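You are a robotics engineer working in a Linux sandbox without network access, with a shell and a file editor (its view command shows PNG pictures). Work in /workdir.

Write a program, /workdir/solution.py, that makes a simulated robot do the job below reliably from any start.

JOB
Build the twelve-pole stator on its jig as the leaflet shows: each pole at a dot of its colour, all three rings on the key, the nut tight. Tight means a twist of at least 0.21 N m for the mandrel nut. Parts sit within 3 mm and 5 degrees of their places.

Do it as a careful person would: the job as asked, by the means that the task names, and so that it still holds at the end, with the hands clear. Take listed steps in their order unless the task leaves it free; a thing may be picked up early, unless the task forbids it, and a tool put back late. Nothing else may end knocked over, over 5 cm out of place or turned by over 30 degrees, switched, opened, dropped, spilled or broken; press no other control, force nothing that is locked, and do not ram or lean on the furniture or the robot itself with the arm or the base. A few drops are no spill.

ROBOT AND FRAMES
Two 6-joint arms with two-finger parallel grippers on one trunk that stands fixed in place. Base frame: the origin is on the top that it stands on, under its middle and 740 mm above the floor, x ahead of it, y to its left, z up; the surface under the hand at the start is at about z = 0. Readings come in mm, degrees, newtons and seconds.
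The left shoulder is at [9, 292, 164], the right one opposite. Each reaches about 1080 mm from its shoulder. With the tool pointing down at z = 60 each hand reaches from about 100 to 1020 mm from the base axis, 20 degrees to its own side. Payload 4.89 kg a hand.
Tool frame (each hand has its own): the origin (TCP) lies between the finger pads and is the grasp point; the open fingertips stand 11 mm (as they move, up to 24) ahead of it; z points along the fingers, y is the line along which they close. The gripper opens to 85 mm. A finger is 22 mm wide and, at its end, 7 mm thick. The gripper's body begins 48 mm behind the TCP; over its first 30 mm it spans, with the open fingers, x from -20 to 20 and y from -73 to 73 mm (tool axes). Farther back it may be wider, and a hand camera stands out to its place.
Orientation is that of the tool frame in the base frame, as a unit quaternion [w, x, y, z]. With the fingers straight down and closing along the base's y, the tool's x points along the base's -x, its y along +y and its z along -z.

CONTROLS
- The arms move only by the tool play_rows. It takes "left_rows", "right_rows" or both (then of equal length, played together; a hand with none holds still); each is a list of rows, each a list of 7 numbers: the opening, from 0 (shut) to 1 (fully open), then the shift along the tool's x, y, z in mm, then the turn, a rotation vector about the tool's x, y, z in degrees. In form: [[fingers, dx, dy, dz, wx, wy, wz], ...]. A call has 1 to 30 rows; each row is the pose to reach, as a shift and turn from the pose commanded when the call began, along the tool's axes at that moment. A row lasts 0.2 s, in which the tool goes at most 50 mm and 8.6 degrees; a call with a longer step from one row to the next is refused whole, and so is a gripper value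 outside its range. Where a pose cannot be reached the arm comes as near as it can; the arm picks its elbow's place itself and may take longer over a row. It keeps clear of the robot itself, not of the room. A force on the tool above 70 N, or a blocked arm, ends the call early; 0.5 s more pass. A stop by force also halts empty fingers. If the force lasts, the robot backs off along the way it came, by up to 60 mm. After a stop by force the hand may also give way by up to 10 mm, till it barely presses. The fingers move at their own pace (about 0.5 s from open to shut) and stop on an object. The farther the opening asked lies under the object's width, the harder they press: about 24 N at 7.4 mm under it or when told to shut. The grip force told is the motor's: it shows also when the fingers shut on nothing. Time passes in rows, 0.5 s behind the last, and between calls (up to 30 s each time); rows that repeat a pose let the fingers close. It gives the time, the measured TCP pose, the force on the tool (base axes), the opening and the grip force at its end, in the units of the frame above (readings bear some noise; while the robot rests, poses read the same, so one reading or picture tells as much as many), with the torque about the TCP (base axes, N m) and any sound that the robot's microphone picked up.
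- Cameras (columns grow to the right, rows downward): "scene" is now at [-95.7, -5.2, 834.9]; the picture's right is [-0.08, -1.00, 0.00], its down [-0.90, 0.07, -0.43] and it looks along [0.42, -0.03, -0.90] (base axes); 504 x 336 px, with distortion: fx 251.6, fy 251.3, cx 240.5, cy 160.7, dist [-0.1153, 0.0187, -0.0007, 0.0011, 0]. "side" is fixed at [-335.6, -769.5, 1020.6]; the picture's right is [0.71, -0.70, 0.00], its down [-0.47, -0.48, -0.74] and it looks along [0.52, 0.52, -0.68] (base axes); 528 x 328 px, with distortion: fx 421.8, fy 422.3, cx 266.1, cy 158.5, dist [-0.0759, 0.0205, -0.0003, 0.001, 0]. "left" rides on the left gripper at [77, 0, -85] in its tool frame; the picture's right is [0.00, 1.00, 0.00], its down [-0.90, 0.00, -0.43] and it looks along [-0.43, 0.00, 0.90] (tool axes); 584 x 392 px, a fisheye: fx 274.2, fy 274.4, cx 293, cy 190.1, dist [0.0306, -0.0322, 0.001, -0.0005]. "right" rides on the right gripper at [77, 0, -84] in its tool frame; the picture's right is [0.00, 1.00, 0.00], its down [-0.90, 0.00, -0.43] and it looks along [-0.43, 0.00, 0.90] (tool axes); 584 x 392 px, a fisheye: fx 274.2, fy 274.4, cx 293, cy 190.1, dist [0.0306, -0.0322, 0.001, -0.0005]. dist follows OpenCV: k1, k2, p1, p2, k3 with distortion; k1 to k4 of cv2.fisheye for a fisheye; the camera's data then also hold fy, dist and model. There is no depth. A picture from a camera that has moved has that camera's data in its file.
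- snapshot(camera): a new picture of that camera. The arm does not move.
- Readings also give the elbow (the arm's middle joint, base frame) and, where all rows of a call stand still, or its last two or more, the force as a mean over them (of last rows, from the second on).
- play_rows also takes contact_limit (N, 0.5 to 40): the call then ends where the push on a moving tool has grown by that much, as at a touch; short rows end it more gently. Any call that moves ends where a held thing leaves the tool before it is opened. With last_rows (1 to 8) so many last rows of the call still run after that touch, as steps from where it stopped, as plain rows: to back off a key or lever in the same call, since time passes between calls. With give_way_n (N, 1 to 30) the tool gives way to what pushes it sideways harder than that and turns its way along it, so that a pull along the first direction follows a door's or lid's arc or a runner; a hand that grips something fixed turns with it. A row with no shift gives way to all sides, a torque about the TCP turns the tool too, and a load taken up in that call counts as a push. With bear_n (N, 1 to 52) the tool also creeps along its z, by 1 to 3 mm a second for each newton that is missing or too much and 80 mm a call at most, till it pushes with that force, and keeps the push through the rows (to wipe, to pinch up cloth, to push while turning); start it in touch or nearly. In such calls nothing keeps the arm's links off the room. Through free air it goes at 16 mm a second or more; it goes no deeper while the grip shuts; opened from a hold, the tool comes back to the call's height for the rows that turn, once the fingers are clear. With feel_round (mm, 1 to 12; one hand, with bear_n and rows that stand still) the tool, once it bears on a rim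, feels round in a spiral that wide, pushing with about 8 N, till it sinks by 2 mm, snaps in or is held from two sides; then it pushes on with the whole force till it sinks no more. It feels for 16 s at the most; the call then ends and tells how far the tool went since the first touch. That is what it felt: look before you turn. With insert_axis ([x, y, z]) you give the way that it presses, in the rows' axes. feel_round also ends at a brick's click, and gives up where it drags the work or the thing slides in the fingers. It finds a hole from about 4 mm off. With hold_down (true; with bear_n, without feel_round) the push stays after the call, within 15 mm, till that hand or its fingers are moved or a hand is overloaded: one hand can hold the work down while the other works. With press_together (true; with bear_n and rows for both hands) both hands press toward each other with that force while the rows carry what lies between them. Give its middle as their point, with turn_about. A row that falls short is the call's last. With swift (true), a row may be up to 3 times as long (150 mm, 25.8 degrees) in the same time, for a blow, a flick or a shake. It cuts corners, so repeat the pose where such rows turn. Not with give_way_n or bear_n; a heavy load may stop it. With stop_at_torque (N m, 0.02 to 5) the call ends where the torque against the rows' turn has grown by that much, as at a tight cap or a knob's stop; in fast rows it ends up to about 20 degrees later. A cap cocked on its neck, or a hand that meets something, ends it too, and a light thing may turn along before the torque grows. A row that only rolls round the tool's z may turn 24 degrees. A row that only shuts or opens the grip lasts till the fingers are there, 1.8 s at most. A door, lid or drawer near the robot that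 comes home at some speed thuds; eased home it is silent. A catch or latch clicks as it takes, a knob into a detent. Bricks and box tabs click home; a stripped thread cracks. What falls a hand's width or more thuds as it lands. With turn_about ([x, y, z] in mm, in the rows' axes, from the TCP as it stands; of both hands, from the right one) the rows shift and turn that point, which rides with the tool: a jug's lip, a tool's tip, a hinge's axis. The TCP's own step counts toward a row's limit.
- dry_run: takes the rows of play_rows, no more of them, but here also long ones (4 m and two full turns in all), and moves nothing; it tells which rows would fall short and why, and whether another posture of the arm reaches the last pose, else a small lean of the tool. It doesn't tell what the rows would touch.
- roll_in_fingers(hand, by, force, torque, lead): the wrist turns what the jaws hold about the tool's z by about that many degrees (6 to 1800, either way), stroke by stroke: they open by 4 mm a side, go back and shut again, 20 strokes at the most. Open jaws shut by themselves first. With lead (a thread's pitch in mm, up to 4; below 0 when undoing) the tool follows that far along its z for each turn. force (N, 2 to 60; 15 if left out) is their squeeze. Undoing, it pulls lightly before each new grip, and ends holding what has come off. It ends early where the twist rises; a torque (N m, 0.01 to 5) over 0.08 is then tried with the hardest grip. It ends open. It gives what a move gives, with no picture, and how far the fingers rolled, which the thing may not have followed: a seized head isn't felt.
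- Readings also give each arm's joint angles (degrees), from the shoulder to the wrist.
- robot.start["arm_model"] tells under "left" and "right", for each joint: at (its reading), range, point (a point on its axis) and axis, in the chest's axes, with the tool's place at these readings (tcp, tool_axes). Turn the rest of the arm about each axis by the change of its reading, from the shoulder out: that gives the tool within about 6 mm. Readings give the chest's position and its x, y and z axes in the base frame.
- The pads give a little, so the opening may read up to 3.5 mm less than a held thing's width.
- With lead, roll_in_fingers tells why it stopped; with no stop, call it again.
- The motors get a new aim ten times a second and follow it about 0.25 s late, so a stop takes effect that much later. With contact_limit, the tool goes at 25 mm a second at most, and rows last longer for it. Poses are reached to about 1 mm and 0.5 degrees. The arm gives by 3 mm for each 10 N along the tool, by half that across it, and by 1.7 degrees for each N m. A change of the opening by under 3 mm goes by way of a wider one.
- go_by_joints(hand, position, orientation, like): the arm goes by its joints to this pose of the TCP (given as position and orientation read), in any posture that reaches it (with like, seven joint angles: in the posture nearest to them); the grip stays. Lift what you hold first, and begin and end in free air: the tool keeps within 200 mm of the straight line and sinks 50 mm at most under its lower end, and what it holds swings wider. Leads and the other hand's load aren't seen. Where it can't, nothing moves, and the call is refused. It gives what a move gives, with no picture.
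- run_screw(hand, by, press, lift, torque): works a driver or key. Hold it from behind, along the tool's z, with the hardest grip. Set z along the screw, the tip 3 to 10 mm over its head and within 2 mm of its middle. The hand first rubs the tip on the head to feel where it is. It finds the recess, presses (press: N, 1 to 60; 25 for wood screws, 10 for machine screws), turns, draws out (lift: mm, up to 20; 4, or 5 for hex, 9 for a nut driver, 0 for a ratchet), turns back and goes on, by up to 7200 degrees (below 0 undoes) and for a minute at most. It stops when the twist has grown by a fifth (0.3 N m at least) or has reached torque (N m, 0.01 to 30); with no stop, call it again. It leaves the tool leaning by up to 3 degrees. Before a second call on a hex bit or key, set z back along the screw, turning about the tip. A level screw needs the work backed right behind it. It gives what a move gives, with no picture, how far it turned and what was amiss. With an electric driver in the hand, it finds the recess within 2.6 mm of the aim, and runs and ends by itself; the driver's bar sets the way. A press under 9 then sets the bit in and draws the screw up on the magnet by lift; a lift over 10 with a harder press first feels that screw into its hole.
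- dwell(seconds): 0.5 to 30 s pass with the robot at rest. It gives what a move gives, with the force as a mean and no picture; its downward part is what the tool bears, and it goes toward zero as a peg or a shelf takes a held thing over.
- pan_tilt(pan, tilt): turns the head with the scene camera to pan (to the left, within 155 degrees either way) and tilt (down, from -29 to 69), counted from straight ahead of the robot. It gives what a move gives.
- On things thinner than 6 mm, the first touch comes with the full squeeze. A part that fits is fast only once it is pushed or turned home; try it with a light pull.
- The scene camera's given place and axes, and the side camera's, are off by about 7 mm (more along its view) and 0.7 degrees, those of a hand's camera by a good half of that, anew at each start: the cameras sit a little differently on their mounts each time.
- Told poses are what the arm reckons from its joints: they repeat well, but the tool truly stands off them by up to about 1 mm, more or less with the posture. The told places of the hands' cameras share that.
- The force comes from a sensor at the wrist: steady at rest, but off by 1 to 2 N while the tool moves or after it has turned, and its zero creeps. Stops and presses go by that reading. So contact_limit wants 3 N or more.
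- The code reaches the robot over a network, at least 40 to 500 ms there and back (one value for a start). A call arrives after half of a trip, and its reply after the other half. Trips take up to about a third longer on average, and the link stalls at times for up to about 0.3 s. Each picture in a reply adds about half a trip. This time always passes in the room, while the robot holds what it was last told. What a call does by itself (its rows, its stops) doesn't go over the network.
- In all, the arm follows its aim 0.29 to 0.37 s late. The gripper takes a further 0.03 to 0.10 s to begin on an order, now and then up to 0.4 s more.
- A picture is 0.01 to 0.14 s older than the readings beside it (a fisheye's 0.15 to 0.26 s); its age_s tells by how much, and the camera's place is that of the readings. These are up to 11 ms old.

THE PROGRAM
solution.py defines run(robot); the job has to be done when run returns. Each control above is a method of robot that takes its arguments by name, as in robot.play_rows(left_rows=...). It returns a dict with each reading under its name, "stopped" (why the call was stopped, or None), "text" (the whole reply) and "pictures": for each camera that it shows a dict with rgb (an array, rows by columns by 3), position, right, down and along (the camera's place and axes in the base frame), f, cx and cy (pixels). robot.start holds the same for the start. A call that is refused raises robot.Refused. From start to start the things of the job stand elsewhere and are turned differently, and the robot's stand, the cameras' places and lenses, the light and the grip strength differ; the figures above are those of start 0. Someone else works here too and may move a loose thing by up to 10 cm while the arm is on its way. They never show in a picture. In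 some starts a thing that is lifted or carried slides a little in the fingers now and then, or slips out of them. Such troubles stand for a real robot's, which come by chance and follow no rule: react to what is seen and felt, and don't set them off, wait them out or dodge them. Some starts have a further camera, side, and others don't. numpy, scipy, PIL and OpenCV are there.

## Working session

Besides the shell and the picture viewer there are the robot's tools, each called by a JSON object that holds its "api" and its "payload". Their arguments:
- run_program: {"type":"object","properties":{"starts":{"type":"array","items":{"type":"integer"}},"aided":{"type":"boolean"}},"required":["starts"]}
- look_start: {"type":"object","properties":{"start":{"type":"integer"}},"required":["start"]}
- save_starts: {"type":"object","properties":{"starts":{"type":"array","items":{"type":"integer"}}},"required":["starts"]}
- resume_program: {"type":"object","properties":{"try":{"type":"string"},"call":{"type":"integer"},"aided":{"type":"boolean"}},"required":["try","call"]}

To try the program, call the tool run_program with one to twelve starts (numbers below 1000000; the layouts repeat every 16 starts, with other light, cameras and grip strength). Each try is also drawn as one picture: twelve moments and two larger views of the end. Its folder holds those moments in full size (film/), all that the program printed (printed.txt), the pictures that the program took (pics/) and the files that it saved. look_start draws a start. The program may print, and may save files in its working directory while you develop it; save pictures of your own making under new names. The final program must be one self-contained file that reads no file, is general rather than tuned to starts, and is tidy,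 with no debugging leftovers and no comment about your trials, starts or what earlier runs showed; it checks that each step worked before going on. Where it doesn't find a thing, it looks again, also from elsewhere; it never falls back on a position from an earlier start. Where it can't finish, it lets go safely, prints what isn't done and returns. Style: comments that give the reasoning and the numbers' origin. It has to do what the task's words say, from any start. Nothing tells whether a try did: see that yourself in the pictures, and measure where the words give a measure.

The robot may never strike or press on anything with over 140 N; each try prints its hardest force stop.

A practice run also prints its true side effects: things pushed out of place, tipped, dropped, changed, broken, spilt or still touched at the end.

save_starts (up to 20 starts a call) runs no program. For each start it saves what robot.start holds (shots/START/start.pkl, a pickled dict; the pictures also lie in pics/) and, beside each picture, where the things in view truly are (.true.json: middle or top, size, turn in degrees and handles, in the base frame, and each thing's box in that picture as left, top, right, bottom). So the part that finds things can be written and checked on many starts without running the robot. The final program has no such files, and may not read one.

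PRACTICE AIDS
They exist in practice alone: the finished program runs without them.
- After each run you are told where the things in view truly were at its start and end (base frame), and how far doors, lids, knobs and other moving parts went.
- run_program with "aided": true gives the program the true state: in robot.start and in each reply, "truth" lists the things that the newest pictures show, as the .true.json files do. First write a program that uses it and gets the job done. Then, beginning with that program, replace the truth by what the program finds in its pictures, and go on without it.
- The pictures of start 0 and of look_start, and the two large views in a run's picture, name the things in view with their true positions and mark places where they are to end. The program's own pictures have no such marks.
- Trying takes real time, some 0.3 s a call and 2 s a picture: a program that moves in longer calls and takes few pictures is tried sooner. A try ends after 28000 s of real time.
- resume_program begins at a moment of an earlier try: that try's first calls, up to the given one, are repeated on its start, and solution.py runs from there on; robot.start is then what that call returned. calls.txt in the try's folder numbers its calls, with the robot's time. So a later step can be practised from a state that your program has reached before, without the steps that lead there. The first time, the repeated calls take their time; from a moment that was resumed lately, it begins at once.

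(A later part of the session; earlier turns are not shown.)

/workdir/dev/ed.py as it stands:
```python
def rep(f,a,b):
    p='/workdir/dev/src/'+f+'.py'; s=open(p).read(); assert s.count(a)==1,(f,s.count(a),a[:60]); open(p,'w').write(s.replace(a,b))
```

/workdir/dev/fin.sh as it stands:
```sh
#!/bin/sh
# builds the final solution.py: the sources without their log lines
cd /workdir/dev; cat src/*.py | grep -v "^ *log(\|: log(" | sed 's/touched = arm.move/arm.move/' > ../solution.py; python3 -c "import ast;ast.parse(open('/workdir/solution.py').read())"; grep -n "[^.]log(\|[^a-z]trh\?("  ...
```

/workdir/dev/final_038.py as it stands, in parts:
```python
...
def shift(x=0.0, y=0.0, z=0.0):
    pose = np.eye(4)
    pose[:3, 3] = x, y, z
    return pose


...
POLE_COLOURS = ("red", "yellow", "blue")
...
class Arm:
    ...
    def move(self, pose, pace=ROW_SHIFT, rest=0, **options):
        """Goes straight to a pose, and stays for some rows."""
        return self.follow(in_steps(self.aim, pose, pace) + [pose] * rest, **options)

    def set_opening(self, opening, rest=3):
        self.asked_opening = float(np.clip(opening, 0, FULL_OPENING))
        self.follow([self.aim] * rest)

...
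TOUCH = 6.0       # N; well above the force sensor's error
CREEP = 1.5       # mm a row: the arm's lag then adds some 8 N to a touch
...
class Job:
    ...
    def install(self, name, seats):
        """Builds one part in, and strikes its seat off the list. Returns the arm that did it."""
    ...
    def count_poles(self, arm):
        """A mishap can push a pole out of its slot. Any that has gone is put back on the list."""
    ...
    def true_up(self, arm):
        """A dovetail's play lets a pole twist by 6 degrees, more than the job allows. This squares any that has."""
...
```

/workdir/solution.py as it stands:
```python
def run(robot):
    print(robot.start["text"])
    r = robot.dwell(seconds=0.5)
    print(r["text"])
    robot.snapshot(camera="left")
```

{"api": "resume_program", "payload": {"try": "038_start137", "call": 703}}

```text
start 137: the program ran to its end; ended at 1088 s after 2 calls; force stops 0; side effects: sg pole is still touched; picture: runs/039_start137/film.png
truly, at the start (base frame, mm): slotted hub middle [393.0, 3.0, 10.0], turned 144.0 degrees; red pole middle [289.0, -253.0, 25.0], turned -65.0 degrees; yellow pole middle [371.0, 338.0, 21.0], turned 65.0 degrees; blue pole middle [310.0, 178.0, 25.0], turned 67.0 degrees; red pole middle [180.0, -167.0, 22.0], turned -56.0 degrees; yellow pole middle [417.0, 127.0, 25.0], turned -165.0 degrees; blue pole middle [68.0, -285.0, 21.0], turned 131.0 degrees; red pole middle [351.0, 110.0, 25.0], turned -165.0 degrees; yellow pole middle [401.0, 187.0, 25.0], turned -165.0 degrees; blue pole middle [271.0, -324.0, 25.0], turned -130.0 degrees; red pole middle [124.0, 318.0, 21.0], turned -96.0 degrees; yellow pole middle [122.0, -255.0, 21.0], turned 11.0 degrees; blue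 pole middle [307.0, -203.0, 25.0], turned 180.0 degrees; locking flange middle [160.0, 220.0, 9.0], turned 7.0 degrees; star ring middle [450.0, -108.0, 5.0], turned -147.0 degrees; terminal ring middle [477.0, -249.0, 9.0], turned 108.0 degrees
truly, at the end (base frame, mm): slotted hub middle [275.0, -30.0, 29.0], turned 90.0 degrees; red pole middle [313.0, -20.0, 31.0], turned 14.0 degrees; yellow pole middle [303.0, -58.0, 31.0], turned -46.0 degrees; blue pole middle [310.0, 178.0, 25.0], turned 67.0 degrees; red pole middle [285.0, -68.0, 32.0], turned -77.0 degrees; yellow pole middle [248.0, -58.0, 31.0], turned -134.0 degrees; blue pole middle [68.0, -285.0, 21.0], turned 131.0 degrees; red pole middle [238.0, -41.0, 32.0], turned -164.0 degrees; yellow pole middle [247.0, -3.0, 31.0], turned 137.0 degrees; blue pole middle [271.0, -324.0, 25.0], turned -130.0 degrees; red pole middle [264.0, 7.0, 31.0], turned 108.0 degrees; yellow pole middle [122.0, -255.0, 21.0], turned 11.0 degrees; blue pole middle [307.0, -203.0, 25.0], turned 180.0 degrees; locking flange middle [160.0, 220.0, 9.0], turned 7.0 degrees; star ring middle [450.0, -108.0, 5.0], turned -147.0 degrees; terminal ring middle [477.0, -249.0, 9.0], turned 108.0 degrees
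t: 1085.9
left_position: [261.0, 17.3, 72.5]
left_orientation: [0.0, -0.155, 0.988, -0.002]
left_wrist_force: [0.1, -0.2, -0.1]
left_mean force: [-0.07, 0.0, 0.0]
left_moment: [0.01, 0.02, -0.01]
left_width: 2.0
left_grasp_force: 36.8
left_joint angles: [46.1, 6.3, 0.0, 127.6, 134.1, 89.9, 63.9]
left_elbow: [87.2, 381.0, 585.8]
right_position: [339.3, -234.3, 679.8]
right_orientation: [-0.001, -0.086, 0.996, -0.001]
right_wrist_force: [-1.6, 0.7, -2.2]
right_mean force: [-1.68, 0.77, -2.23]
right_moment: [-0.05, -0.18, -0.11]
right_width: 85.2
right_grasp_force: 0.1
right_joint angles: [10.2, 0.2, 0.0, 31.6, 31.7, 90.1, 0.3]
right_elbow: [60.0, -413.0, 588.9]
left joints allow a turn about the tool's z of: [240.0, -110.0]
chest position: [-0.2, -0.1, 164.1]
chest axes: [[1.0, 0.0, 0.0], [0.0, 1.0, 0.0], [0.0, 0.0, 1.0]]
head pan, tilt: [-4.1, 64.9]
t: 1087.2
left_position: [261.0, 17.3, 72.5]
left_orientation: [0.0, -0.155, 0.988, -0.002]
left_wrist_force: [0.0, 0.1, 0.0]
left_mean force: [-0.09, -0.13, 0.05]
left_moment: [-0.03, 0.01, -0.01]
left_width: 2.0
left_grasp_force: 36.6
left_joint angles: [46.1, 6.3, 0.0, 127.6, 134.1, 89.9, 63.9]
left_elbow: [87.2, 381.0, 585.8]
right_position: [339.3, -234.3, 679.8]
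right_orientation: [-0.001, -0.086, 0.996, -0.001]
right_wrist_force: [-1.8, 0.7, -2.1]
right_mean force: [-1.68, 0.81, -2.14]
right_moment: [-0.03, -0.2, -0.1]
right_width: 85.2
right_grasp_force: 0.1
right_joint angles: [10.2, 0.2, 0.0, 31.6, 31.7, 90.1, 0.3]
right_elbow: [60.0, -413.0, 588.9]
chest position: [-0.2, -0.1, 164.1]
chest axes: [[1.0, 0.0, 0.0], [0.0, 1.0, 0.0], [0.0, 0.0, 1.0]]
head pan, tilt: [-4.1, 64.9]
```

{"api": "resume_program", "payload": {"try": "038_start137", "call": 704}}

```text
start 137: the program ran to its end; ended at 1089 s after 2 calls; force stops 1, the hardest at 70 N; side effects: sg pole is still touched; picture: runs/040_start137/film.png
truly, at the start (base frame, mm): slotted hub middle [393.0, 3.0, 10.0], turned 144.0 degrees; red pole middle [289.0, -253.0, 25.0], turned -65.0 degrees; yellow pole middle [371.0, 338.0, 21.0], turned 65.0 degrees; blue pole middle [310.0, 178.0, 25.0], turned 67.0 degrees; red pole middle [180.0, -167.0, 22.0], turned -56.0 degrees; yellow pole middle [417.0, 127.0, 25.0], turned -165.0 degrees; blue pole middle [68.0, -285.0, 21.0], turned 131.0 degrees; red pole middle [351.0, 110.0, 25.0], turned -165.0 degrees; yellow pole middle [401.0, 187.0, 25.0], turned -165.0 degrees; blue pole middle [271.0, -324.0, 25.0], turned -130.0 degrees; red pole middle [124.0, 318.0, 21.0], turned -96.0 degrees; yellow pole middle [122.0, -255.0, 21.0], turned 11.0 degrees; blue pole middle [307.0, -203.0, 25.0], turned 180.0 degrees; locking flange middle [160.0, 220.0, 9.0], turned 7.0 degrees; star ring middle [450.0, -108.0, 5.0], turned -147.0 degrees; terminal ring middle [477.0, -249.0, 9.0], turned 108.0 degrees
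truly, at the end (base frame, mm): slotted hub middle [275.0, -30.0, 28.0], turned 90.0 degrees; red pole middle [313.0, -20.0, 32.0], turned 15.0 degrees; yellow pole middle [303.0, -58.0, 31.0], turned -45.0 degrees; blue pole middle [310.0, 178.0, 25.0], turned 67.0 degrees; red pole middle [285.0, -68.0, 31.0], turned -75.0 degrees; yellow pole middle [247.0, -58.0, 32.0], turned -136.0 degrees; blue pole middle [68.0, -285.0, 21.0], turned 131.0 degrees; red pole middle [237.0, -40.0, 32.0], turned -166.0 degrees; yellow pole middle [247.0, -2.0, 31.0], turned 137.0 degrees; blue pole middle [271.0, -324.0, 25.0], turned -130.0 degrees; red pole middle [265.0, 8.0, 31.0], turned 105.0 degrees; yellow pole middle [122.0, -255.0, 21.0], turned 11.0 degrees; blue pole middle [307.0, -203.0, 25.0], turned 180.0 degrees; locking flange middle [160.0, 220.0, 9.0], turned 7.0 degrees; star ring middle [450.0, -108.0, 5.0], turned -147.0 degrees; terminal ring middle [477.0, -249.0, 9.0], turned 108.0 degrees
t: 1087.5
left_position: [262.0, 18.0, 72.4]
left_orientation: [0.001, -0.13, 0.991, 0.002]
left_wrist_force: [-0.8, -1.6, 0.6]
left_mean force: [-1.11, 2.66, 3.33]
left_moment: [-0.09, 0.06, -0.04]
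left_width: 2.0
left_grasp_force: 36.8
left_joint angles: [46.2, 6.4, 0.0, 127.4, 133.7, 90.3, 61.2]
left_elbow: [88.2, 381.0, 585.8]
right_position: [339.3, -234.2, 679.8]
right_orientation: [-0.001, -0.086, 0.996, -0.001]
right_wrist_force: [-1.7, 0.8, -2.2]
right_mean force: [-1.68, 0.79, -2.1]
right_moment: [-0.05, -0.19, -0.1]
right_width: 85.2
right_grasp_force: 0.1
right_joint angles: [10.2, 0.2, 0.0, 31.6, 31.7, 90.1, 0.3]
right_elbow: [60.0, -413.0, 588.9]
left joints allow a turn about the tool's z of: [230.0, -110.0]
chest position: [-0.2, -0.1, 164.1]
chest axes: [[1.0, 0.0, 0.0], [0.0, 1.0, 0.0], [0.0, 0.0, 1.0]]
head pan, tilt: [-4.1, 64.9]
stops so far: 1, the hardest at 70 N
stopped in row 4 (left hand): the force on the tool passed its limit at 70 N (the readings are from after the stop); the commanded pose is now the measured one
t: 1088.8
left_position: [262.0, 18.2, 72.4]
left_orientation: [0.001, -0.131, 0.991, 0.003]
left_wrist_force: [-0.7, -1.6, 0.1]
left_mean force: [-0.74, -1.63, 0.0]
left_moment: [-0.02, 0.03, -0.02]
left_width: 2.0
left_grasp_force: 36.6
left_joint angles: [46.2, 6.5, 0.0, 127.4, 133.6, 90.3, 61.2]
left_elbow: [88.2, 381.0, 585.8]
right_position: [339.3, -234.2, 679.8]
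right_orientation: [-0.001, -0.086, 0.996, -0.001]
right_wrist_force: [-1.7, 0.7, -2.1]
right_mean force: [-1.61, 0.75, -2.11]
right_moment: [-0.04, -0.19, -0.1]
right_width: 85.2
right_grasp_force: 0.1
right_joint angles: [10.2, 0.2, 0.0, 31.6, 31.7, 90.1, 0.3]
right_elbow: [60.0, -413.0, 588.9]
chest position: [-0.2, -0.1, 164.1]
chest axes: [[1.0, 0.0, 0.0], [0.0, 1.0, 0.0], [0.0, 0.0, 1.0]]
head pan, tilt: [-4.1, 64.9]
stops so far: 1, the hardest at 70 N
```

```bash
cd /workdir/dev && python3 - <<'E'
from ed import rep
rep('j_job','''        arm.move(tool, pace=CREEP, rest=2, contact_limit=TOUCH)
        if arm.pose[2, 3] < tool[2, 3] + 2:
            arm.set_opening(0)
            log('  pinch', arm.opening, arm.force, tr(seat))
            arm.move(shift(z=tool[2, 3] - goal[2, 3]) @ goal, pace=1, rest=2)
            if error[2, 3] > 1:
                arm.move(goal, pace=CREEP, contact_limit=15)
            log('  turned', arm.opening, arm.force, tr(seat))
            arm.set_opening(12.0)
        arm.move(shift(z=tool[2, 3] + 12 - arm.aim[2, 3]) @ arm.aim, pace=6)
''','''        try:
            arm.move(tool, pace=CREEP, rest=2, contact_limit=TOUCH)
            if arm.pose[2, 3] < tool[2, 3] + 2:
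                arm.set_opening(0)
                arm.move(shift(z=tool[2, 3] - goal[2, 3]) @ goal, pace=1, rest=2)
                if error[2, 3] > 1:
                    arm.move(goal, pace=CREEP, contact_limit=15)
        finally:  # after a stop too: the pole must not come along, nor the fingers open wide beside the mandrel
            arm.set_opening(12.0)
            arm.move(shift(z=tool[2, 3] + 12 - arm.aim[2, 3]) @ arm.aim, pace=6)
''')
rep('j_job','''            arm = self.install(name, self.to_do[name])
            try:
                if name in POLE_COLOURS and self.bench.dropped:
                    self.count_poles(arm)
                if self.poles and name != "nut":  # the nut leaves no room for the knuckles
                    self.true_up(arm)
            except''','''            arm = self.install(name, self.to_do[name])
            if self.poles and name != "nut":  # the nut leaves no room for the knuckles
                self.check_poles(arm, name)

    def check_poles(self, arm, last_built):
        """Makes sure that the last step has left the poles in their seats, and straight."""
        for _ in range(3):
            try:
                if last_built in POLE_COLOURS and self.bench.dropped:
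                    self.count_poles(arm)
                if self.poles:
                    self.true_up(arm)
                return
            except''')
E
cd /workdir && sh dev/fin.sh; diff dev/final_038.py solution.py; awk 'length>120' solution.py | wc -l; cp solution.py dev/final_041.py; cp -r dev/src dev/src_041
```

```text
1993a1994,1999
>             if self.poles and name != "nut":  # the nut leaves no room for the knuckles
>                 self.check_poles(arm, name)
> 
>     def check_poles(self, arm, last_built):
>         """Makes sure that the last step has left the poles in their seats, and straight."""
>         for _ in range(3):
1995c2001
<                 if name in POLE_COLOURS and self.bench.dropped:
---
>                 if last_built in POLE_COLOURS and self.bench.dropped:
1997c2003
<                 if self.poles and name != "nut":  # the nut leaves no room for the knuckles
---
>                 if self.poles:
1998a2005
>                 return
2226,2231c2233,2240
<         arm.move(tool, pace=CREEP, rest=2, contact_limit=TOUCH)
<         if arm.pose[2, 3] < tool[2, 3] + 2:
<             arm.set_opening(0)
<             arm.move(shift(z=tool[2, 3] - goal[2, 3]) @ goal, pace=1, rest=2)
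<             if error[2, 3] > 1:
<                 arm.move(goal, pace=CREEP, contact_limit=15)
---
>         try:
>             arm.move(tool, pace=CREEP, rest=2, contact_limit=TOUCH)
>             if arm.pose[2, 3] < tool[2, 3] + 2:
>                 arm.set_opening(0)
>                 arm.move(shift(z=tool[2, 3] - goal[2, 3]) @ goal, pace=1, rest=2)
>                 if error[2, 3] > 1:
>                     arm.move(goal, pace=CREEP, contact_limit=15)
>         finally:  # after a stop too: the pole must not come along, nor the fingers open wide beside the mandrel
2233c2242
<         arm.move(shift(z=tool[2, 3] + 12 - arm.aim[2, 3]) @ arm.aim, pace=6)
---
>             arm.move(shift(z=tool[2, 3] + 12 - arm.aim[2, 3]) @ arm.aim, pace=6)
0
```

{"api": "run_program", "payload": {"starts": [148,149,150,151,152,153,154,155,156,157,158,159]}}

```text
start 148: the program ran to its end; ended at 2037 s after 1277 calls; force stops 0; side effects: none; picture: runs/041_start148/film.png
truly, at the start (base frame, mm): slotted hub middle [402.0, -102.0, 10.0], turned -56.0 degrees; red pole middle [318.0, -213.0, 25.0], turned 172.0 degrees; yellow pole middle [298.0, 244.0, 25.0], turned 14.0 degrees; blue pole middle [66.0, 55.0, 21.0], turned 150.0 degrees; red pole middle [67.0, -78.0, 21.0], turned 179.0 degrees; yellow pole middle [194.0, -77.0, 21.0], turned 92.0 degrees; blue pole middle [229.0, -298.0, 25.0], turned -149.0 degrees; red pole middle [180.0, 65.0, 21.0], turned 91.0 degrees; yellow pole middle [246.0, 215.0, 25.0], turned 134.0 degrees; blue pole middle [292.0, -339.0, 25.0], turned -147.0 degrees; red pole middle [233.0, 276.0, 25.0], turned 177.0 degrees; yellow pole middle [233.0, -227.0, 25.0], turned -48.0 degrees; blue pole middle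 [306.0, -113.0, 22.0], turned 122.0 degrees; locking flange middle [417.0, 191.0, 9.0], turned -45.0 degrees; star ring middle [390.0, -196.0, 5.0], turned -89.0 degrees; terminal ring middle [420.0, -275.0, 9.0], turned 105.0 degrees
truly, at the end (base frame, mm): slotted hub middle [275.0, -30.0, 28.0], turned 90.0 degrees; red pole middle [285.0, -68.0, 31.0], turned -75.0 degrees; yellow pole middle [303.0, -58.0, 31.0], turned -44.0 degrees; blue pole middle [285.0, 8.0, 31.0], turned 76.0 degrees; red pole middle [238.0, -40.0, 31.0], turned -165.0 degrees; yellow pole middle [247.0, -3.0, 31.0], turned 137.0 degrees; blue pole middle [265.0, -68.0, 31.0], turned -105.0 degrees; red pole middle [265.0, 8.0, 31.0], turned 105.0 degrees; yellow pole middle [303.0, -3.0, 31.0], turned 46.0 degrees; blue pole middle [312.0, -41.0, 31.0], turned -16.0 degrees; red pole middle [313.0, -20.0, 31.0], turned 15.0 degrees; yellow pole middle [248.0, -58.0, 31.0], turned -135.0 degrees; blue pole middle [237.0, -20.0, 31.0], turned 166.0 degrees; locking flange middle [275.0, -30.0, 47.0], turned 90.0 degrees; star ring middle [275.0, -30.0, 59.0], turned 90.0 degrees; terminal ring middle [275.0, -30.0, 73.0], turned 90.0 degrees
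flange: it doesn't go down over the key
flange: it doesn't go down over the key
The stator is built and its nut is tight.

start 149: the program ran to its end; ended at 1867 s after 1180 calls; force stops 0; side effects: none; picture: runs/041_start149/film.png
truly, at the start (base frame, mm): slotted hub middle [449.0, 155.0, 10.0], turned -5.0 degrees; red pole middle [387.0, -217.0, 21.0], turned 61.0 degrees; yellow pole middle [242.0, 366.0, 21.0], turned -130.0 degrees; blue pole middle [154.0, 111.0, 21.0], turned 77.0 degrees; red pole middle [257.0, -243.0, 25.0], turned -129.0 degrees; yellow pole middle [307.0, 143.0, 25.0], turned 180.0 degrees; blue pole middle [367.0, -330.0, 21.0], turned -124.0 degrees; red pole middle [337.0, 63.0, 21.0], turned 20.0 degrees; yellow pole middle [321.0, 190.0, 25.0], turned 103.0 degrees; blue pole middle [276.0, -425.0, 21.0], turned 139.0 degrees; red pole middle [261.0, 247.0, 25.0], turned 13.0 degrees; yellow pole middle [247.0, -305.0, 25.0], turned 146.0 degrees; blue pole middle [307.0, -203.0, 25.0], turned -180.0 degrees; locking flange middle [410.0, 260.0, 9.0], turned -72.0 degrees; star ring middle [370.0, -75.0, 5.0], turned -10.0 degrees; terminal ring middle [456.0, -299.0, 9.0], turned 7.0 degrees
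truly, at the end (base frame, mm): slotted hub middle [275.0, -30.0, 28.0], turned 90.0 degrees; red pole middle [265.0, 8.0, 31.0], turned 104.0 degrees; yellow pole middle [303.0, -57.0, 31.0], turned -44.0 degrees; blue pole middle [285.0, 8.0, 31.0], turned 74.0 degrees; red pole middle [238.0, -40.0, 31.0], turned -165.0 degrees; yellow pole middle [248.0, -57.0, 31.0], turned -135.0 degrees; blue pole middle [313.0, -40.0, 31.0], turned -15.0 degrees; red pole middle [285.0, -67.0, 31.0], turned -75.0 degrees; yellow pole middle [303.0, -2.0, 31.0], turned 45.0 degrees; blue pole middle [265.0, -68.0, 31.0], turned -106.0 degrees; red pole middle [313.0, -20.0, 31.0], turned 15.0 degrees; yellow pole middle [247.0, -2.0, 31.0], turned 137.0 degrees; blue pole middle [238.0, -20.0, 31.0], turned 164.0 degrees; locking flange middle [275.0, -30.0, 47.0], turned 90.0 degrees; star ring middle [275.0, -30.0, 59.0], turned 90.0 degrees; terminal ring middle [275.0, -30.0, 73.0], turned 90.0 degrees
red: it is not where it was
The stator is built and its nut is tight.

start 150: the program ran to its end; ended at 2104 s after 1122 calls; force stops 0; side effects: none; picture: runs/041_start150/film.png
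truly, at the start (base frame, mm): slotted hub middle [427.0, 29.0, 10.0], turned 147.0 degrees; red pole middle [307.0, -265.0, 25.0], turned 180.0 degrees; yellow pole middle [391.0, 329.0, 22.0], turned -157.0 degrees; blue pole middle [312.0, 229.0, 25.0], turned 89.0 degrees; red pole middle [172.0, -40.0, 21.0], turned -87.0 degrees; yellow pole middle [325.0, 84.0, 21.0], turned -131.0 degrees; blue pole middle [142.0, -219.0, 21.0], turned 128.0 degrees; red pole middle [148.0, 14.0, 21.0], turned -178.0 degrees; yellow pole middle [356.0, 214.0, 25.0], turned 164.0 degrees; blue pole middle [297.0, -312.0, 25.0], turned 42.0 degrees; red pole middle [45.0, 150.0, 21.0], turned -100.0 degrees; yellow pole middle [239.0, -265.0, 25.0], turned 180.0 degrees; blue pole middle [397.0, -71.0, 21.0], turned 4.0 degrees; locking flange middle [475.0, -75.0, 9.0], turned 96.0 degrees; star ring middle [449.0, -161.0, 5.0], turned -157.0 degrees; terminal ring middle [421.0, -283.0, 9.0], turned 118.0 degrees
truly, at the end (base frame, mm): slotted hub middle [275.0, -30.0, 28.0], turned 89.0 degrees; red pole middle [266.0, 8.0, 31.0], turned 104.0 degrees; yellow pole middle [247.0, -57.0, 31.0], turned -136.0 degrees; blue pole middle [237.0, -19.0, 31.0], turned 165.0 degrees; red pole middle [285.0, -68.0, 31.0], turned -75.0 degrees; yellow pole middle [303.0, -58.0, 31.0], turned -46.0 degrees; blue pole middle [264.0, -67.0, 31.0], turned -106.0 degrees; red pole middle [238.0, -40.0, 31.0], turned -165.0 degrees; yellow pole middle [248.0, -2.0, 31.0], turned 135.0 degrees; blue pole middle [286.0, 8.0, 31.0], turned 74.0 degrees; red pole middle [313.0, -21.0, 31.0], turned 13.0 degrees; yellow pole middle [303.0, -3.0, 31.0], turned 45.0 degrees; blue pole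 middle [313.0, -41.0, 31.0], turned -16.0 degrees; locking flange middle [275.0, -30.0, 47.0], turned 91.0 degrees; star ring middle [275.0, -30.0, 59.0], turned 90.0 degrees; terminal ring middle [275.0, -30.0, 73.0], turned 90.0 degrees
yellow: it is not where it was
The stator is built and its nut is tight.

start 151: the program ran to its end; ended at 2551 s after 1623 calls; force stops 0; side effects: none; picture: runs/041_start151/film.png
truly, at the start (base frame, mm): slotted hub middle [481.0, 298.0, 10.0], turned 85.0 degrees; red pole middle [329.0, -289.0, 25.0], turned -72.0 degrees; yellow pole middle [371.0, 363.0, 21.0], turned 121.0 degrees; blue pole middle [55.0, 175.0, 21.0], turned -149.0 degrees; red pole middle [268.0, -201.0, 25.0], turned 164.0 degrees; yellow pole middle [324.0, 120.0, 25.0], turned -115.0 degrees; blue pole middle [234.0, -321.0, 25.0], turned 164.0 degrees; red pole middle [135.0, 83.0, 21.0], turned 99.0 degrees; yellow pole middle [311.0, 216.0, 25.0], turned 46.0 degrees; blue pole middle [315.0, -355.0, 25.0], turned 135.0 degrees; red pole middle [246.0, 375.0, 21.0], turned 37.0 degrees; yellow pole middle [255.0, -243.0, 25.0], turned -123.0 degrees; blue pole middle [361.0, -204.0, 25.0], turned -159.0 degrees; locking flange middle [406.0, -17.0, 9.0], turned -78.0 degrees; star ring middle [462.0, -131.0, 5.0], turned 41.0 degrees; terminal ring middle [458.0, -249.0, 9.0], turned -68.0 degrees
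truly, at the end (base frame, mm): slotted hub middle [275.0, -30.0, 28.0], turned 90.0 degrees; red pole middle [285.0, -68.0, 31.0], turned -75.0 degrees; yellow pole middle [247.0, -3.0, 31.0], turned 136.0 degrees; blue pole middle [265.0, -67.0, 31.0], turned -107.0 degrees; red pole middle [237.0, -40.0, 31.0], turned -165.0 degrees; yellow pole middle [248.0, -58.0, 31.0], turned -136.0 degrees; blue pole middle [237.0, -20.0, 31.0], turned 164.0 degrees; red pole middle [265.0, 7.0, 31.0], turned 106.0 degrees; yellow pole middle [303.0, -57.0, 31.0], turned -44.0 degrees; blue pole middle [313.0, -40.0, 31.0], turned -16.0 degrees; red pole middle [313.0, -20.0, 31.0], turned 15.0 degrees; yellow pole middle [303.0, -2.0, 31.0], turned 45.0 degrees; blue pole middle [285.0, 8.0, 31.0], turned 75.0 degrees; locking flange middle [275.0, -30.0, 47.0], turned 90.0 degrees; star ring middle [275.0, -30.0, 59.0], turned 90.0 degrees; terminal ring middle [275.0, -30.0, 73.0], turned 91.0 degrees
hub: it has slid in the fingers
hub: stopped in row 3 (left hand): the held thing left the tool
red: stopped in row 9 (left hand): the held thing left the tool
red: stopped in row 9 (right hand): the held thing left the tool
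red: stopped in row 1 (right hand): the held thing left the tool
red: it has slid in the fingers
yellow: stopped in row 13 (right hand): the held thing left the tool
blue: it has slid in the fingers
The stator is built and its nut is tight.

start 152: the program ran to its end; ended at 1852 s after 1083 calls; force stops 0; side effects: none; picture: runs/041_start152/film.png
truly, at the start (base frame, mm): slotted hub middle [122.0, 53.0, 10.0], turned 8.0 degrees; red pole middle [307.0, -215.0, 25.0], turned -180.0 degrees; yellow pole middle [330.0, 340.0, 25.0], turned 177.0 degrees; blue pole middle [233.0, 289.0, 25.0], turned -71.0 degrees; red pole middle [239.0, -153.0, 25.0], turned -180.0 degrees; yellow pole middle [398.0, 6.0, 21.0], turned 78.0 degrees; blue pole middle [67.0, -259.0, 21.0], turned -81.0 degrees; red pole middle [170.0, 140.0, 21.0], turned 30.0 degrees; yellow pole middle [342.0, 281.0, 25.0], turned -117.0 degrees; blue pole middle [272.0, -291.0, 25.0], turned -156.0 degrees; red pole middle [83.0, 168.0, 21.0], turned 162.0 degrees; yellow pole middle [119.0, -216.0, 21.0], turned 55.0 degrees; blue pole middle [282.0, -174.0, 25.0], turned 179.0 degrees; locking flange middle [506.0, 249.0, 9.0], turned 87.0 degrees; star ring middle [420.0, -133.0, 5.0], turned -76.0 degrees; terminal ring middle [452.0, -235.0, 9.0], turned 58.0 degrees
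truly, at the end (base frame, mm): slotted hub middle [275.0, 20.0, 28.0], turned 90.0 degrees; red pole middle [265.0, 58.0, 31.0], turned 105.0 degrees; yellow pole middle [247.0, 48.0, 31.0], turned 135.0 degrees; blue pole middle [265.0, -18.0, 31.0], turned -105.0 degrees; red pole middle [285.0, -18.0, 31.0], turned -76.0 degrees; yellow pole middle [303.0, -8.0, 31.0], turned -45.0 degrees; blue pole middle [313.0, 10.0, 31.0], turned -15.0 degrees; red pole middle [312.0, 30.0, 31.0], turned 16.0 degrees; yellow pole middle [248.0, -8.0, 31.0], turned -135.0 degrees; blue pole middle [285.0, 58.0, 31.0], turned 75.0 degrees; red pole middle [237.0, 10.0, 31.0], turned -165.0 degrees; yellow pole middle [302.0, 48.0, 31.0], turned 46.0 degrees; blue pole middle [238.0, 30.0, 31.0], turned 165.0 degrees; locking flange middle [275.0, 20.0, 47.0], turned 90.0 degrees; star ring middle [275.0, 20.0, 59.0], turned 90.0 degrees; terminal ring middle [275.0, 20.0, 73.0], turned 90.0 degrees
red: it is not where it was
The stator is built and its nut is tight.

start 153: the program ran to its end; ended at 2093 s after 1330 calls; force stops 0; side effects: none; picture: runs/041_start153/film.png
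truly, at the start (base frame, mm): slotted hub middle [393.0, 3.0, 10.0], turned 144.0 degrees; red pole middle [289.0, -253.0, 25.0], turned -65.0 degrees; yellow pole middle [371.0, 338.0, 21.0], turned 65.0 degrees; blue pole middle [310.0, 178.0, 25.0], turned 67.0 degrees; red pole middle [180.0, -167.0, 22.0], turned -56.0 degrees; yellow pole middle [417.0, 127.0, 25.0], turned -165.0 degrees; blue pole middle [68.0, -285.0, 21.0], turned 131.0 degrees; red pole middle [351.0, 110.0, 25.0], turned -165.0 degrees; yellow pole middle [401.0, 187.0, 25.0], turned -165.0 degrees; blue pole middle [271.0, -324.0, 25.0], turned -130.0 degrees; red pole middle [124.0, 318.0, 21.0], turned -96.0 degrees; yellow pole middle [122.0, -255.0, 21.0], turned 11.0 degrees; blue pole middle [307.0, -203.0, 25.0], turned 180.0 degrees; locking flange middle [160.0, 220.0, 9.0], turned 7.0 degrees; star ring middle [450.0, -108.0, 5.0], turned -147.0 degrees; terminal ring middle [477.0, -249.0, 9.0], turned 108.0 degrees
truly, at the end (base frame, mm): slotted hub middle [275.0, -30.0, 28.0], turned 90.0 degrees; red pole middle [285.0, -68.0, 31.0], turned -75.0 degrees; yellow pole middle [303.0, -58.0, 31.0], turned -44.0 degrees; blue pole middle [284.0, 8.0, 31.0], turned 76.0 degrees; red pole middle [313.0, -20.0, 31.0], turned 14.0 degrees; yellow pole middle [248.0, -58.0, 31.0], turned -134.0 degrees; blue pole middle [312.0, -40.0, 31.0], turned -15.0 degrees; red pole middle [265.0, 7.0, 31.0], turned 104.0 degrees; yellow pole middle [247.0, -3.0, 31.0], turned 135.0 degrees; blue pole middle [265.0, -68.0, 31.0], turned -105.0 degrees; red pole middle [237.0, -40.0, 31.0], turned -165.0 degrees; yellow pole middle [302.0, -3.0, 31.0], turned 43.0 degrees; blue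 pole middle [237.0, -20.0, 31.0], turned 165.0 degrees; locking flange middle [275.0, -30.0, 47.0], turned 88.0 degrees; star ring middle [275.0, -30.0, 59.0], turned 90.0 degrees; terminal ring middle [275.0, -30.0, 73.0], turned 90.0 degrees
yellow: it has slid in the fingers
blue: stopped in row 1 (left hand): the held thing left the tool
blue: stopped in row 7 (right hand): the held thing left the tool
The stator is built and its nut is tight.

start 154: the program ran to its end; ended at 3834 s after 2152 calls; force stops 0; side effects: none; picture: runs/041_start154/film.png
truly, at the start (base frame, mm): slotted hub middle [133.0, 37.0, 10.0], turned -128.0 degrees; red pole middle [257.0, -232.0, 25.0], turned 154.0 degrees; yellow pole middle [364.0, 340.0, 25.0], turned -163.0 degrees; blue pole middle [317.0, 261.0, 25.0], turned -163.0 degrees; red pole middle [199.0, -145.0, 25.0], turned 167.0 degrees; yellow pole middle [337.0, 86.0, 21.0], turned 53.0 degrees; blue pole middle [356.0, -417.0, 21.0], turned 85.0 degrees; red pole middle [357.0, 157.0, 21.0], turned 2.0 degrees; yellow pole middle [382.0, 281.0, 25.0], turned -163.0 degrees; blue pole middle [417.0, -370.0, 21.0], turned -170.0 degrees; red pole middle [173.0, 219.0, 21.0], turned 131.0 degrees; yellow pole middle [185.0, -206.0, 25.0], turned 167.0 degrees; blue pole middle [249.0, -175.0, 25.0], turned 139.0 degrees; locking flange middle [420.0, 29.0, 9.0], turned 7.0 degrees; star ring middle [459.0, -133.0, 5.0], turned -55.0 degrees; terminal ring middle [559.0, -204.0, 9.0], turned 24.0 degrees
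truly, at the end (base frame, mm): red pole middle [237.0, 10.0, 31.0], turned -165.0 degrees; yellow pole middle [247.0, -7.0, 31.0], turned -134.0 degrees; blue pole middle [265.0, -17.0, 31.0], turned -103.0 degrees; red pole middle [285.0, -18.0, 31.0], turned -73.0 degrees; yellow pole middle [303.0, 48.0, 31.0], turned 46.0 degrees; blue pole middle [285.0, 58.0, 31.0], turned 77.0 degrees; red pole middle [313.0, 30.0, 31.0], turned 16.0 degrees; yellow pole middle [247.0, 48.0, 31.0], turned 137.0 degrees; blue pole middle [313.0, 10.0, 31.0], turned -14.0 degrees; red pole middle [265.0, 59.0, 31.0], turned 104.0 degrees; yellow pole middle [302.0, -8.0, 31.0], turned -45.0 degrees; blue pole middle [237.0, 30.0, 31.0], turned 166.0 degrees; star ring middle [275.0, 20.0, 60.0], turned 89.0 degrees; terminal ring middle [265.0, 48.0, 72.0], turned 81.0 degrees; mandrel nut middle [381.0, -140.0, 12.0], turned -74.0 degrees
yellow: it is not where it was
nut: it didn't meet the stud
nut: it didn't meet the stud
nut: it didn't meet the stud
nut: it didn't meet the stud
nut: it didn't meet the stud
nut: it didn't meet the stud
nut: it didn't meet the stud
nut: it didn't meet the stud
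nut: it didn't meet the stud
nut: it didn't meet the stud
nut: it didn't meet the stud
nut: it didn't meet the stud
nut: it didn't meet the stud
nut: it didn't meet the stud
nut: it didn't meet the stud
nut: it didn't meet the stud
nut: it didn't meet the stud
nut: it didn't meet the stud
nut: it didn't meet the stud
nut: it didn't meet the stud
nut: it didn't meet the stud
nut: it didn't meet the stud
nut: it didn't meet the stud
nut: it didn't meet the stud
Stopped: the nut part could not be built in.
Not built in: 1 x nut

start 155: the program ran to its end; ended at 3432 s after 1793 calls; force stops 0; side effects: none; picture: runs/041_start155/film.png
truly, at the start (base frame, mm): slotted hub middle [424.0, 235.0, 10.0], turned 105.0 degrees; red pole middle [196.0, -220.0, 25.0], turned 173.0 degrees; yellow pole middle [299.0, 286.0, 25.0], turned -180.0 degrees; blue pole middle [57.0, 85.0, 21.0], turned 62.0 degrees; red pole middle [175.0, -157.0, 25.0], turned -86.0 degrees; yellow pole middle [299.0, 147.0, 25.0], turned 5.0 degrees; blue pole middle [262.0, -360.0, 21.0], turned -53.0 degrees; red pole middle [130.0, -65.0, 21.0], turned -62.0 degrees; yellow pole middle [316.0, 214.0, 25.0], turned 24.0 degrees; blue pole middle [428.0, -357.0, 21.0], turned 1.0 degrees; red pole middle [210.0, 300.0, 25.0], turned -83.0 degrees; yellow pole middle [148.0, -214.0, 25.0], turned 50.0 degrees; blue pole middle [338.0, -256.0, 21.0], turned -159.0 degrees; locking flange middle [404.0, 83.0, 9.0], turned 93.0 degrees; star ring middle [456.0, -74.0, 5.0], turned 174.0 degrees; terminal ring middle [447.0, -282.0, 9.0], turned -178.0 degrees
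truly, at the end (base frame, mm): slotted hub middle [275.0, -30.0, 28.0], turned 90.0 degrees; red pole middle [265.0, 8.0, 31.0], turned 103.0 degrees; yellow pole middle [248.0, -58.0, 31.0], turned -135.0 degrees; blue pole middle [285.0, 7.0, 31.0], turned 75.0 degrees; red pole middle [237.0, -40.0, 31.0], turned -167.0 degrees; yellow pole middle [302.0, -2.0, 31.0], turned 46.0 degrees; blue pole middle [265.0, -68.0, 31.0], turned -105.0 degrees; red pole middle [285.0, -68.0, 31.0], turned -75.0 degrees; yellow pole middle [303.0, -58.0, 31.0], turned -45.0 degrees; blue pole middle [313.0, -40.0, 31.0], turned -15.0 degrees; red pole middle [313.0, -20.0, 31.0], turned 14.0 degrees; yellow pole middle [247.0, -3.0, 31.0], turned 137.0 degrees; blue pole middle [237.0, -20.0, 31.0], turned 164.0 degrees; locking flange middle [275.0, -30.0, 47.0], turned 90.0 degrees; star ring middle [275.0, -30.0, 60.0], turned 90.0 degrees; terminal ring middle [274.0, -30.0, 75.0], turned 63.0 degrees
red: it is not where it was
blue: the fingers missed it
nut: it stands 3.6 mm off its height
nut: it stands 3.3 mm off its height
nut: it stands 3.2 mm off its height
nut: it is not where it was
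nut: it is not where it was
nut: it is not where it was
nut: it is not where it was
nut: it is not where it was
nut: it is not where it was
nut: it is not where it was
nut: it is not where it was
nut: it is not where it was
nut: it is not where it was
nut: it is not where it was
nut: it is not where it was
nut: it is not where it was
nut: it is not where it was
nut: it is not where it was
nut: it is not where it was
nut: it is not where it was
nut: it is not where it was
nut: it is not where it was
nut: it is not where it was
nut: it is not where it was
Stopped: the nut part could not be built in.
Not built in: 1 x nut

start 156: the program ran to its end; ended at 1793 s after 1103 calls; force stops 0; side effects: none; picture: runs/041_start156/film.png
truly, at the start (base frame, mm): slotted hub middle [399.0, 46.0, 10.0], turned 90.0 degrees; red pole middle [301.0, -283.0, 25.0], turned 86.0 degrees; yellow pole middle [291.0, 271.0, 25.0], turned -148.0 degrees; blue pole middle [135.0, 204.0, 21.0], turned 6.0 degrees; red pole middle [152.0, -69.0, 21.0], turned -85.0 degrees; yellow pole middle [322.0, 50.0, 21.0], turned 19.0 degrees; blue pole middle [239.0, -327.0, 25.0], turned 180.0 degrees; red pole middle [120.0, 45.0, 21.0], turned -168.0 degrees; yellow pole middle [258.0, 177.0, 25.0], turned 154.0 degrees; blue pole middle [307.0, -327.0, 25.0], turned 180.0 degrees; red pole middle [157.0, 252.0, 21.0], turned 165.0 degrees; yellow pole middle [221.0, -231.0, 25.0], turned 47.0 degrees; blue pole middle [372.0, -179.0, 21.0], turned 111.0 degrees; locking flange middle [428.0, 185.0, 9.0], turned 177.0 degrees; star ring middle [389.0, -78.0, 5.0], turned -130.0 degrees; terminal ring middle [453.0, -225.0, 9.0], turned -130.0 degrees
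truly, at the end (base frame, mm): slotted hub middle [275.0, -30.0, 28.0], turned 90.0 degrees; red pole middle [265.0, 8.0, 31.0], turned 104.0 degrees; yellow pole middle [247.0, -58.0, 31.0], turned -135.0 degrees; blue pole middle [313.0, -40.0, 31.0], turned -15.0 degrees; red pole middle [285.0, -68.0, 31.0], turned -76.0 degrees; yellow pole middle [302.0, -3.0, 31.0], turned 44.0 degrees; blue pole middle [237.0, -20.0, 31.0], turned 165.0 degrees; red pole middle [237.0, -41.0, 31.0], turned -164.0 degrees; yellow pole middle [247.0, -3.0, 31.0], turned 134.0 degrees; blue pole middle [265.0, -68.0, 31.0], turned -103.0 degrees; red pole middle [313.0, -20.0, 31.0], turned 15.0 degrees; yellow pole middle [302.0, -58.0, 31.0], turned -46.0 degrees; blue pole middle [285.0, 8.0, 31.0], turned 75.0 degrees; locking flange middle [275.0, -30.0, 47.0], turned 90.0 degrees; star ring middle [275.0, -30.0, 59.0], turned 90.0 degrees; terminal ring middle [275.0, -30.0, 73.0], turned 90.0 degrees
The stator is built and its nut is tight.

start 157: the program ran to its end; ended at 1962 s after 1072 calls; force stops 0; side effects: none; picture: runs/041_start157/film.png
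truly, at the start (base frame, mm): slotted hub middle [372.0, 79.0, 10.0], turned -75.0 degrees; red pole middle [280.0, -224.0, 25.0], turned -155.0 degrees; yellow pole middle [349.0, 328.0, 21.0], turned 78.0 degrees; blue pole middle [210.0, 254.0, 25.0], turned -108.0 degrees; red pole middle [104.0, -160.0, 21.0], turned 139.0 degrees; yellow pole middle [286.0, 179.0, 25.0], turned -4.0 degrees; blue pole middle [2.0, -230.0, 21.0], turned 110.0 degrees; red pole middle [190.0, 140.0, 25.0], turned 92.0 degrees; yellow pole middle [258.0, 247.0, 25.0], turned 178.0 degrees; blue pole middle [255.0, -317.0, 25.0], turned 108.0 degrees; red pole middle [105.0, 192.0, 21.0], turned 147.0 degrees; yellow pole middle [180.0, -211.0, 25.0], turned 143.0 degrees; blue pole middle [283.0, -130.0, 21.0], turned -17.0 degrees; locking flange middle [97.0, -2.0, 9.0], turned -178.0 degrees; star ring middle [380.0, -111.0, 5.0], turned -104.0 degrees; terminal ring middle [364.0, -216.0, 9.0], turned 88.0 degrees
truly, at the end (base frame, mm): slotted hub middle [225.0, -30.0, 28.0], turned 90.0 degrees; red pole middle [235.0, -68.0, 31.0], turned -75.0 degrees; yellow pole middle [197.0, -2.0, 31.0], turned 136.0 degrees; blue pole middle [215.0, -67.0, 31.0], turned -105.0 degrees; red pole middle [263.0, -20.0, 31.0], turned 15.0 degrees; yellow pole middle [253.0, -57.0, 31.0], turned -44.0 degrees; blue pole middle [235.0, 8.0, 31.0], turned 75.0 degrees; red pole middle [215.0, 8.0, 31.0], turned 106.0 degrees; yellow pole middle [198.0, -58.0, 31.0], turned -135.0 degrees; blue pole middle [188.0, -20.0, 31.0], turned 165.0 degrees; red pole middle [188.0, -40.0, 31.0], turned -165.0 degrees; yellow pole middle [253.0, -2.0, 31.0], turned 46.0 degrees; blue pole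 middle [263.0, -40.0, 31.0], turned -16.0 degrees; locking flange middle [225.0, -30.0, 47.0], turned 90.0 degrees; star ring middle [225.0, -30.0, 59.0], turned 90.0 degrees; terminal ring middle [225.0, -30.0, 73.0], turned 90.0 degrees
The stator is built and its nut is tight.

start 158: the program ran to its end; ended at 2341 s after 1192 calls; force stops 0; side effects: none; picture: runs/041_start158/film.png
truly, at the start (base frame, mm): slotted hub middle [417.0, -82.0, 10.0], turned -78.0 degrees; red pole middle [264.0, -272.0, 25.0], turned -13.0 degrees; yellow pole middle [345.0, 323.0, 21.0], turned -66.0 degrees; blue pole middle [59.0, 117.0, 21.0], turned -30.0 degrees; red pole middle [159.0, -214.0, 25.0], turned 80.0 degrees; yellow pole middle [405.0, 49.0, 21.0], turned -95.0 degrees; blue pole middle [298.0, -415.0, 21.0], turned 174.0 degrees; red pole middle [128.0, 149.0, 21.0], turned -108.0 degrees; yellow pole middle [307.0, 205.0, 25.0], turned 180.0 degrees; blue pole middle [256.0, -318.0, 25.0], turned -172.0 degrees; red pole middle [256.0, 273.0, 25.0], turned -17.0 degrees; yellow pole middle [171.0, -282.0, 25.0], turned -15.0 degrees; blue pole middle [346.0, -89.0, 21.0], turned 147.0 degrees; locking flange middle [170.0, -62.0, 9.0], turned 112.0 degrees; star ring middle [476.0, -186.0, 5.0], turned -157.0 degrees; terminal ring middle [432.0, -297.0, 9.0], turned 88.0 degrees
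truly, at the end (base frame, mm): slotted hub middle [275.0, -30.0, 28.0], turned 90.0 degrees; red pole middle [237.0, -40.0, 31.0], turned -166.0 degrees; yellow pole middle [247.0, -3.0, 31.0], turned 137.0 degrees; blue pole middle [313.0, -40.0, 31.0], turned -14.0 degrees; red pole middle [265.0, 7.0, 31.0], turned 105.0 degrees; yellow pole middle [248.0, -58.0, 31.0], turned -135.0 degrees; blue pole middle [285.0, 8.0, 31.0], turned 75.0 degrees; red pole middle [285.0, -68.0, 31.0], turned -76.0 degrees; yellow pole middle [303.0, -58.0, 31.0], turned -44.0 degrees; blue pole middle [265.0, -68.0, 31.0], turned -105.0 degrees; red pole middle [313.0, -20.0, 31.0], turned 16.0 degrees; yellow pole middle [303.0, -3.0, 31.0], turned 45.0 degrees; blue pole middle [237.0, -20.0, 31.0], turned 165.0 degrees; locking flange middle [275.0, -30.0, 47.0], turned 90.0 degrees; star ring middle [275.0, -30.0, 59.0], turned 88.0 degrees; terminal ring middle [275.0, -30.0, 73.0], turned 90.0 degrees
red: stopped in row 1 (left hand): the held thing left the tool
yellow: it has slid in the fingers
yellow: it has slid in the fingers
yellow: stopped in row 2 (left hand): the held thing left the tool
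The stator is built and its nut is tight.

start 159: the program ran to its end; ended at 2091 s after 1286 calls; force stops 0; side effects: none; picture: runs/041_start159/film.png
truly, at the start (base frame, mm): slotted hub middle [392.0, 147.0, 10.0], turned -95.0 degrees; red pole middle [291.0, -220.0, 25.0], turned -172.0 degrees; yellow pole middle [433.0, 292.0, 21.0], turned 142.0 degrees; blue pole middle [160.0, 173.0, 21.0], turned 91.0 degrees; red pole middle [106.0, 17.0, 21.0], turned 134.0 degrees; yellow pole middle [307.0, 193.0, 25.0], turned 180.0 degrees; blue pole middle [216.0, -279.0, 25.0], turned 162.0 degrees; red pole middle [253.0, 180.0, 25.0], turned 126.0 degrees; yellow pole middle [307.0, 255.0, 25.0], turned 180.0 degrees; blue pole middle [285.0, -274.0, 25.0], turned -161.0 degrees; red pole middle [379.0, 316.0, 21.0], turned -1.0 degrees; yellow pole middle [40.0, -157.0, 21.0], turned 72.0 degrees; blue pole middle [287.0, -144.0, 25.0], turned -138.0 degrees; locking flange middle [448.0, 22.0, 9.0], turned 136.0 degrees; star ring middle [410.0, -136.0, 5.0], turned 58.0 degrees; terminal ring middle [414.0, -244.0, 9.0], turned -64.0 degrees
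truly, at the end (base frame, mm): slotted hub middle [275.0, 20.0, 28.0], turned 90.0 degrees; red pole middle [238.0, 10.0, 31.0], turned -165.0 degrees; yellow pole middle [302.0, 48.0, 31.0], turned 45.0 degrees; blue pole middle [285.0, 58.0, 31.0], turned 76.0 degrees; red pole middle [285.0, -18.0, 31.0], turned -76.0 degrees; yellow pole middle [248.0, -7.0, 31.0], turned -135.0 degrees; blue pole middle [313.0, 10.0, 31.0], turned -17.0 degrees; red pole middle [265.0, 58.0, 31.0], turned 105.0 degrees; yellow pole middle [247.0, 47.0, 31.0], turned 134.0 degrees; blue pole middle [237.0, 30.0, 31.0], turned 165.0 degrees; red pole middle [312.0, 30.0, 31.0], turned 15.0 degrees; yellow pole middle [303.0, -8.0, 31.0], turned -45.0 degrees; blue pole middle [265.0, -18.0, 31.0], turned -105.0 degrees; locking flange middle [275.0, 20.0, 47.0], turned 90.0 degrees; star ring middle [275.0, 20.0, 59.0], turned 90.0 degrees; terminal ring middle [275.0, 20.0, 73.0], turned 90.0 degrees
hub: it has slid in the fingers
red: stopped in row 2 (right hand): the held thing left the tool
yellow: it has slid in the fingers
yellow: stopped in row 6 (left hand): the held thing left the tool
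The stator is built and its nut is tight.
```

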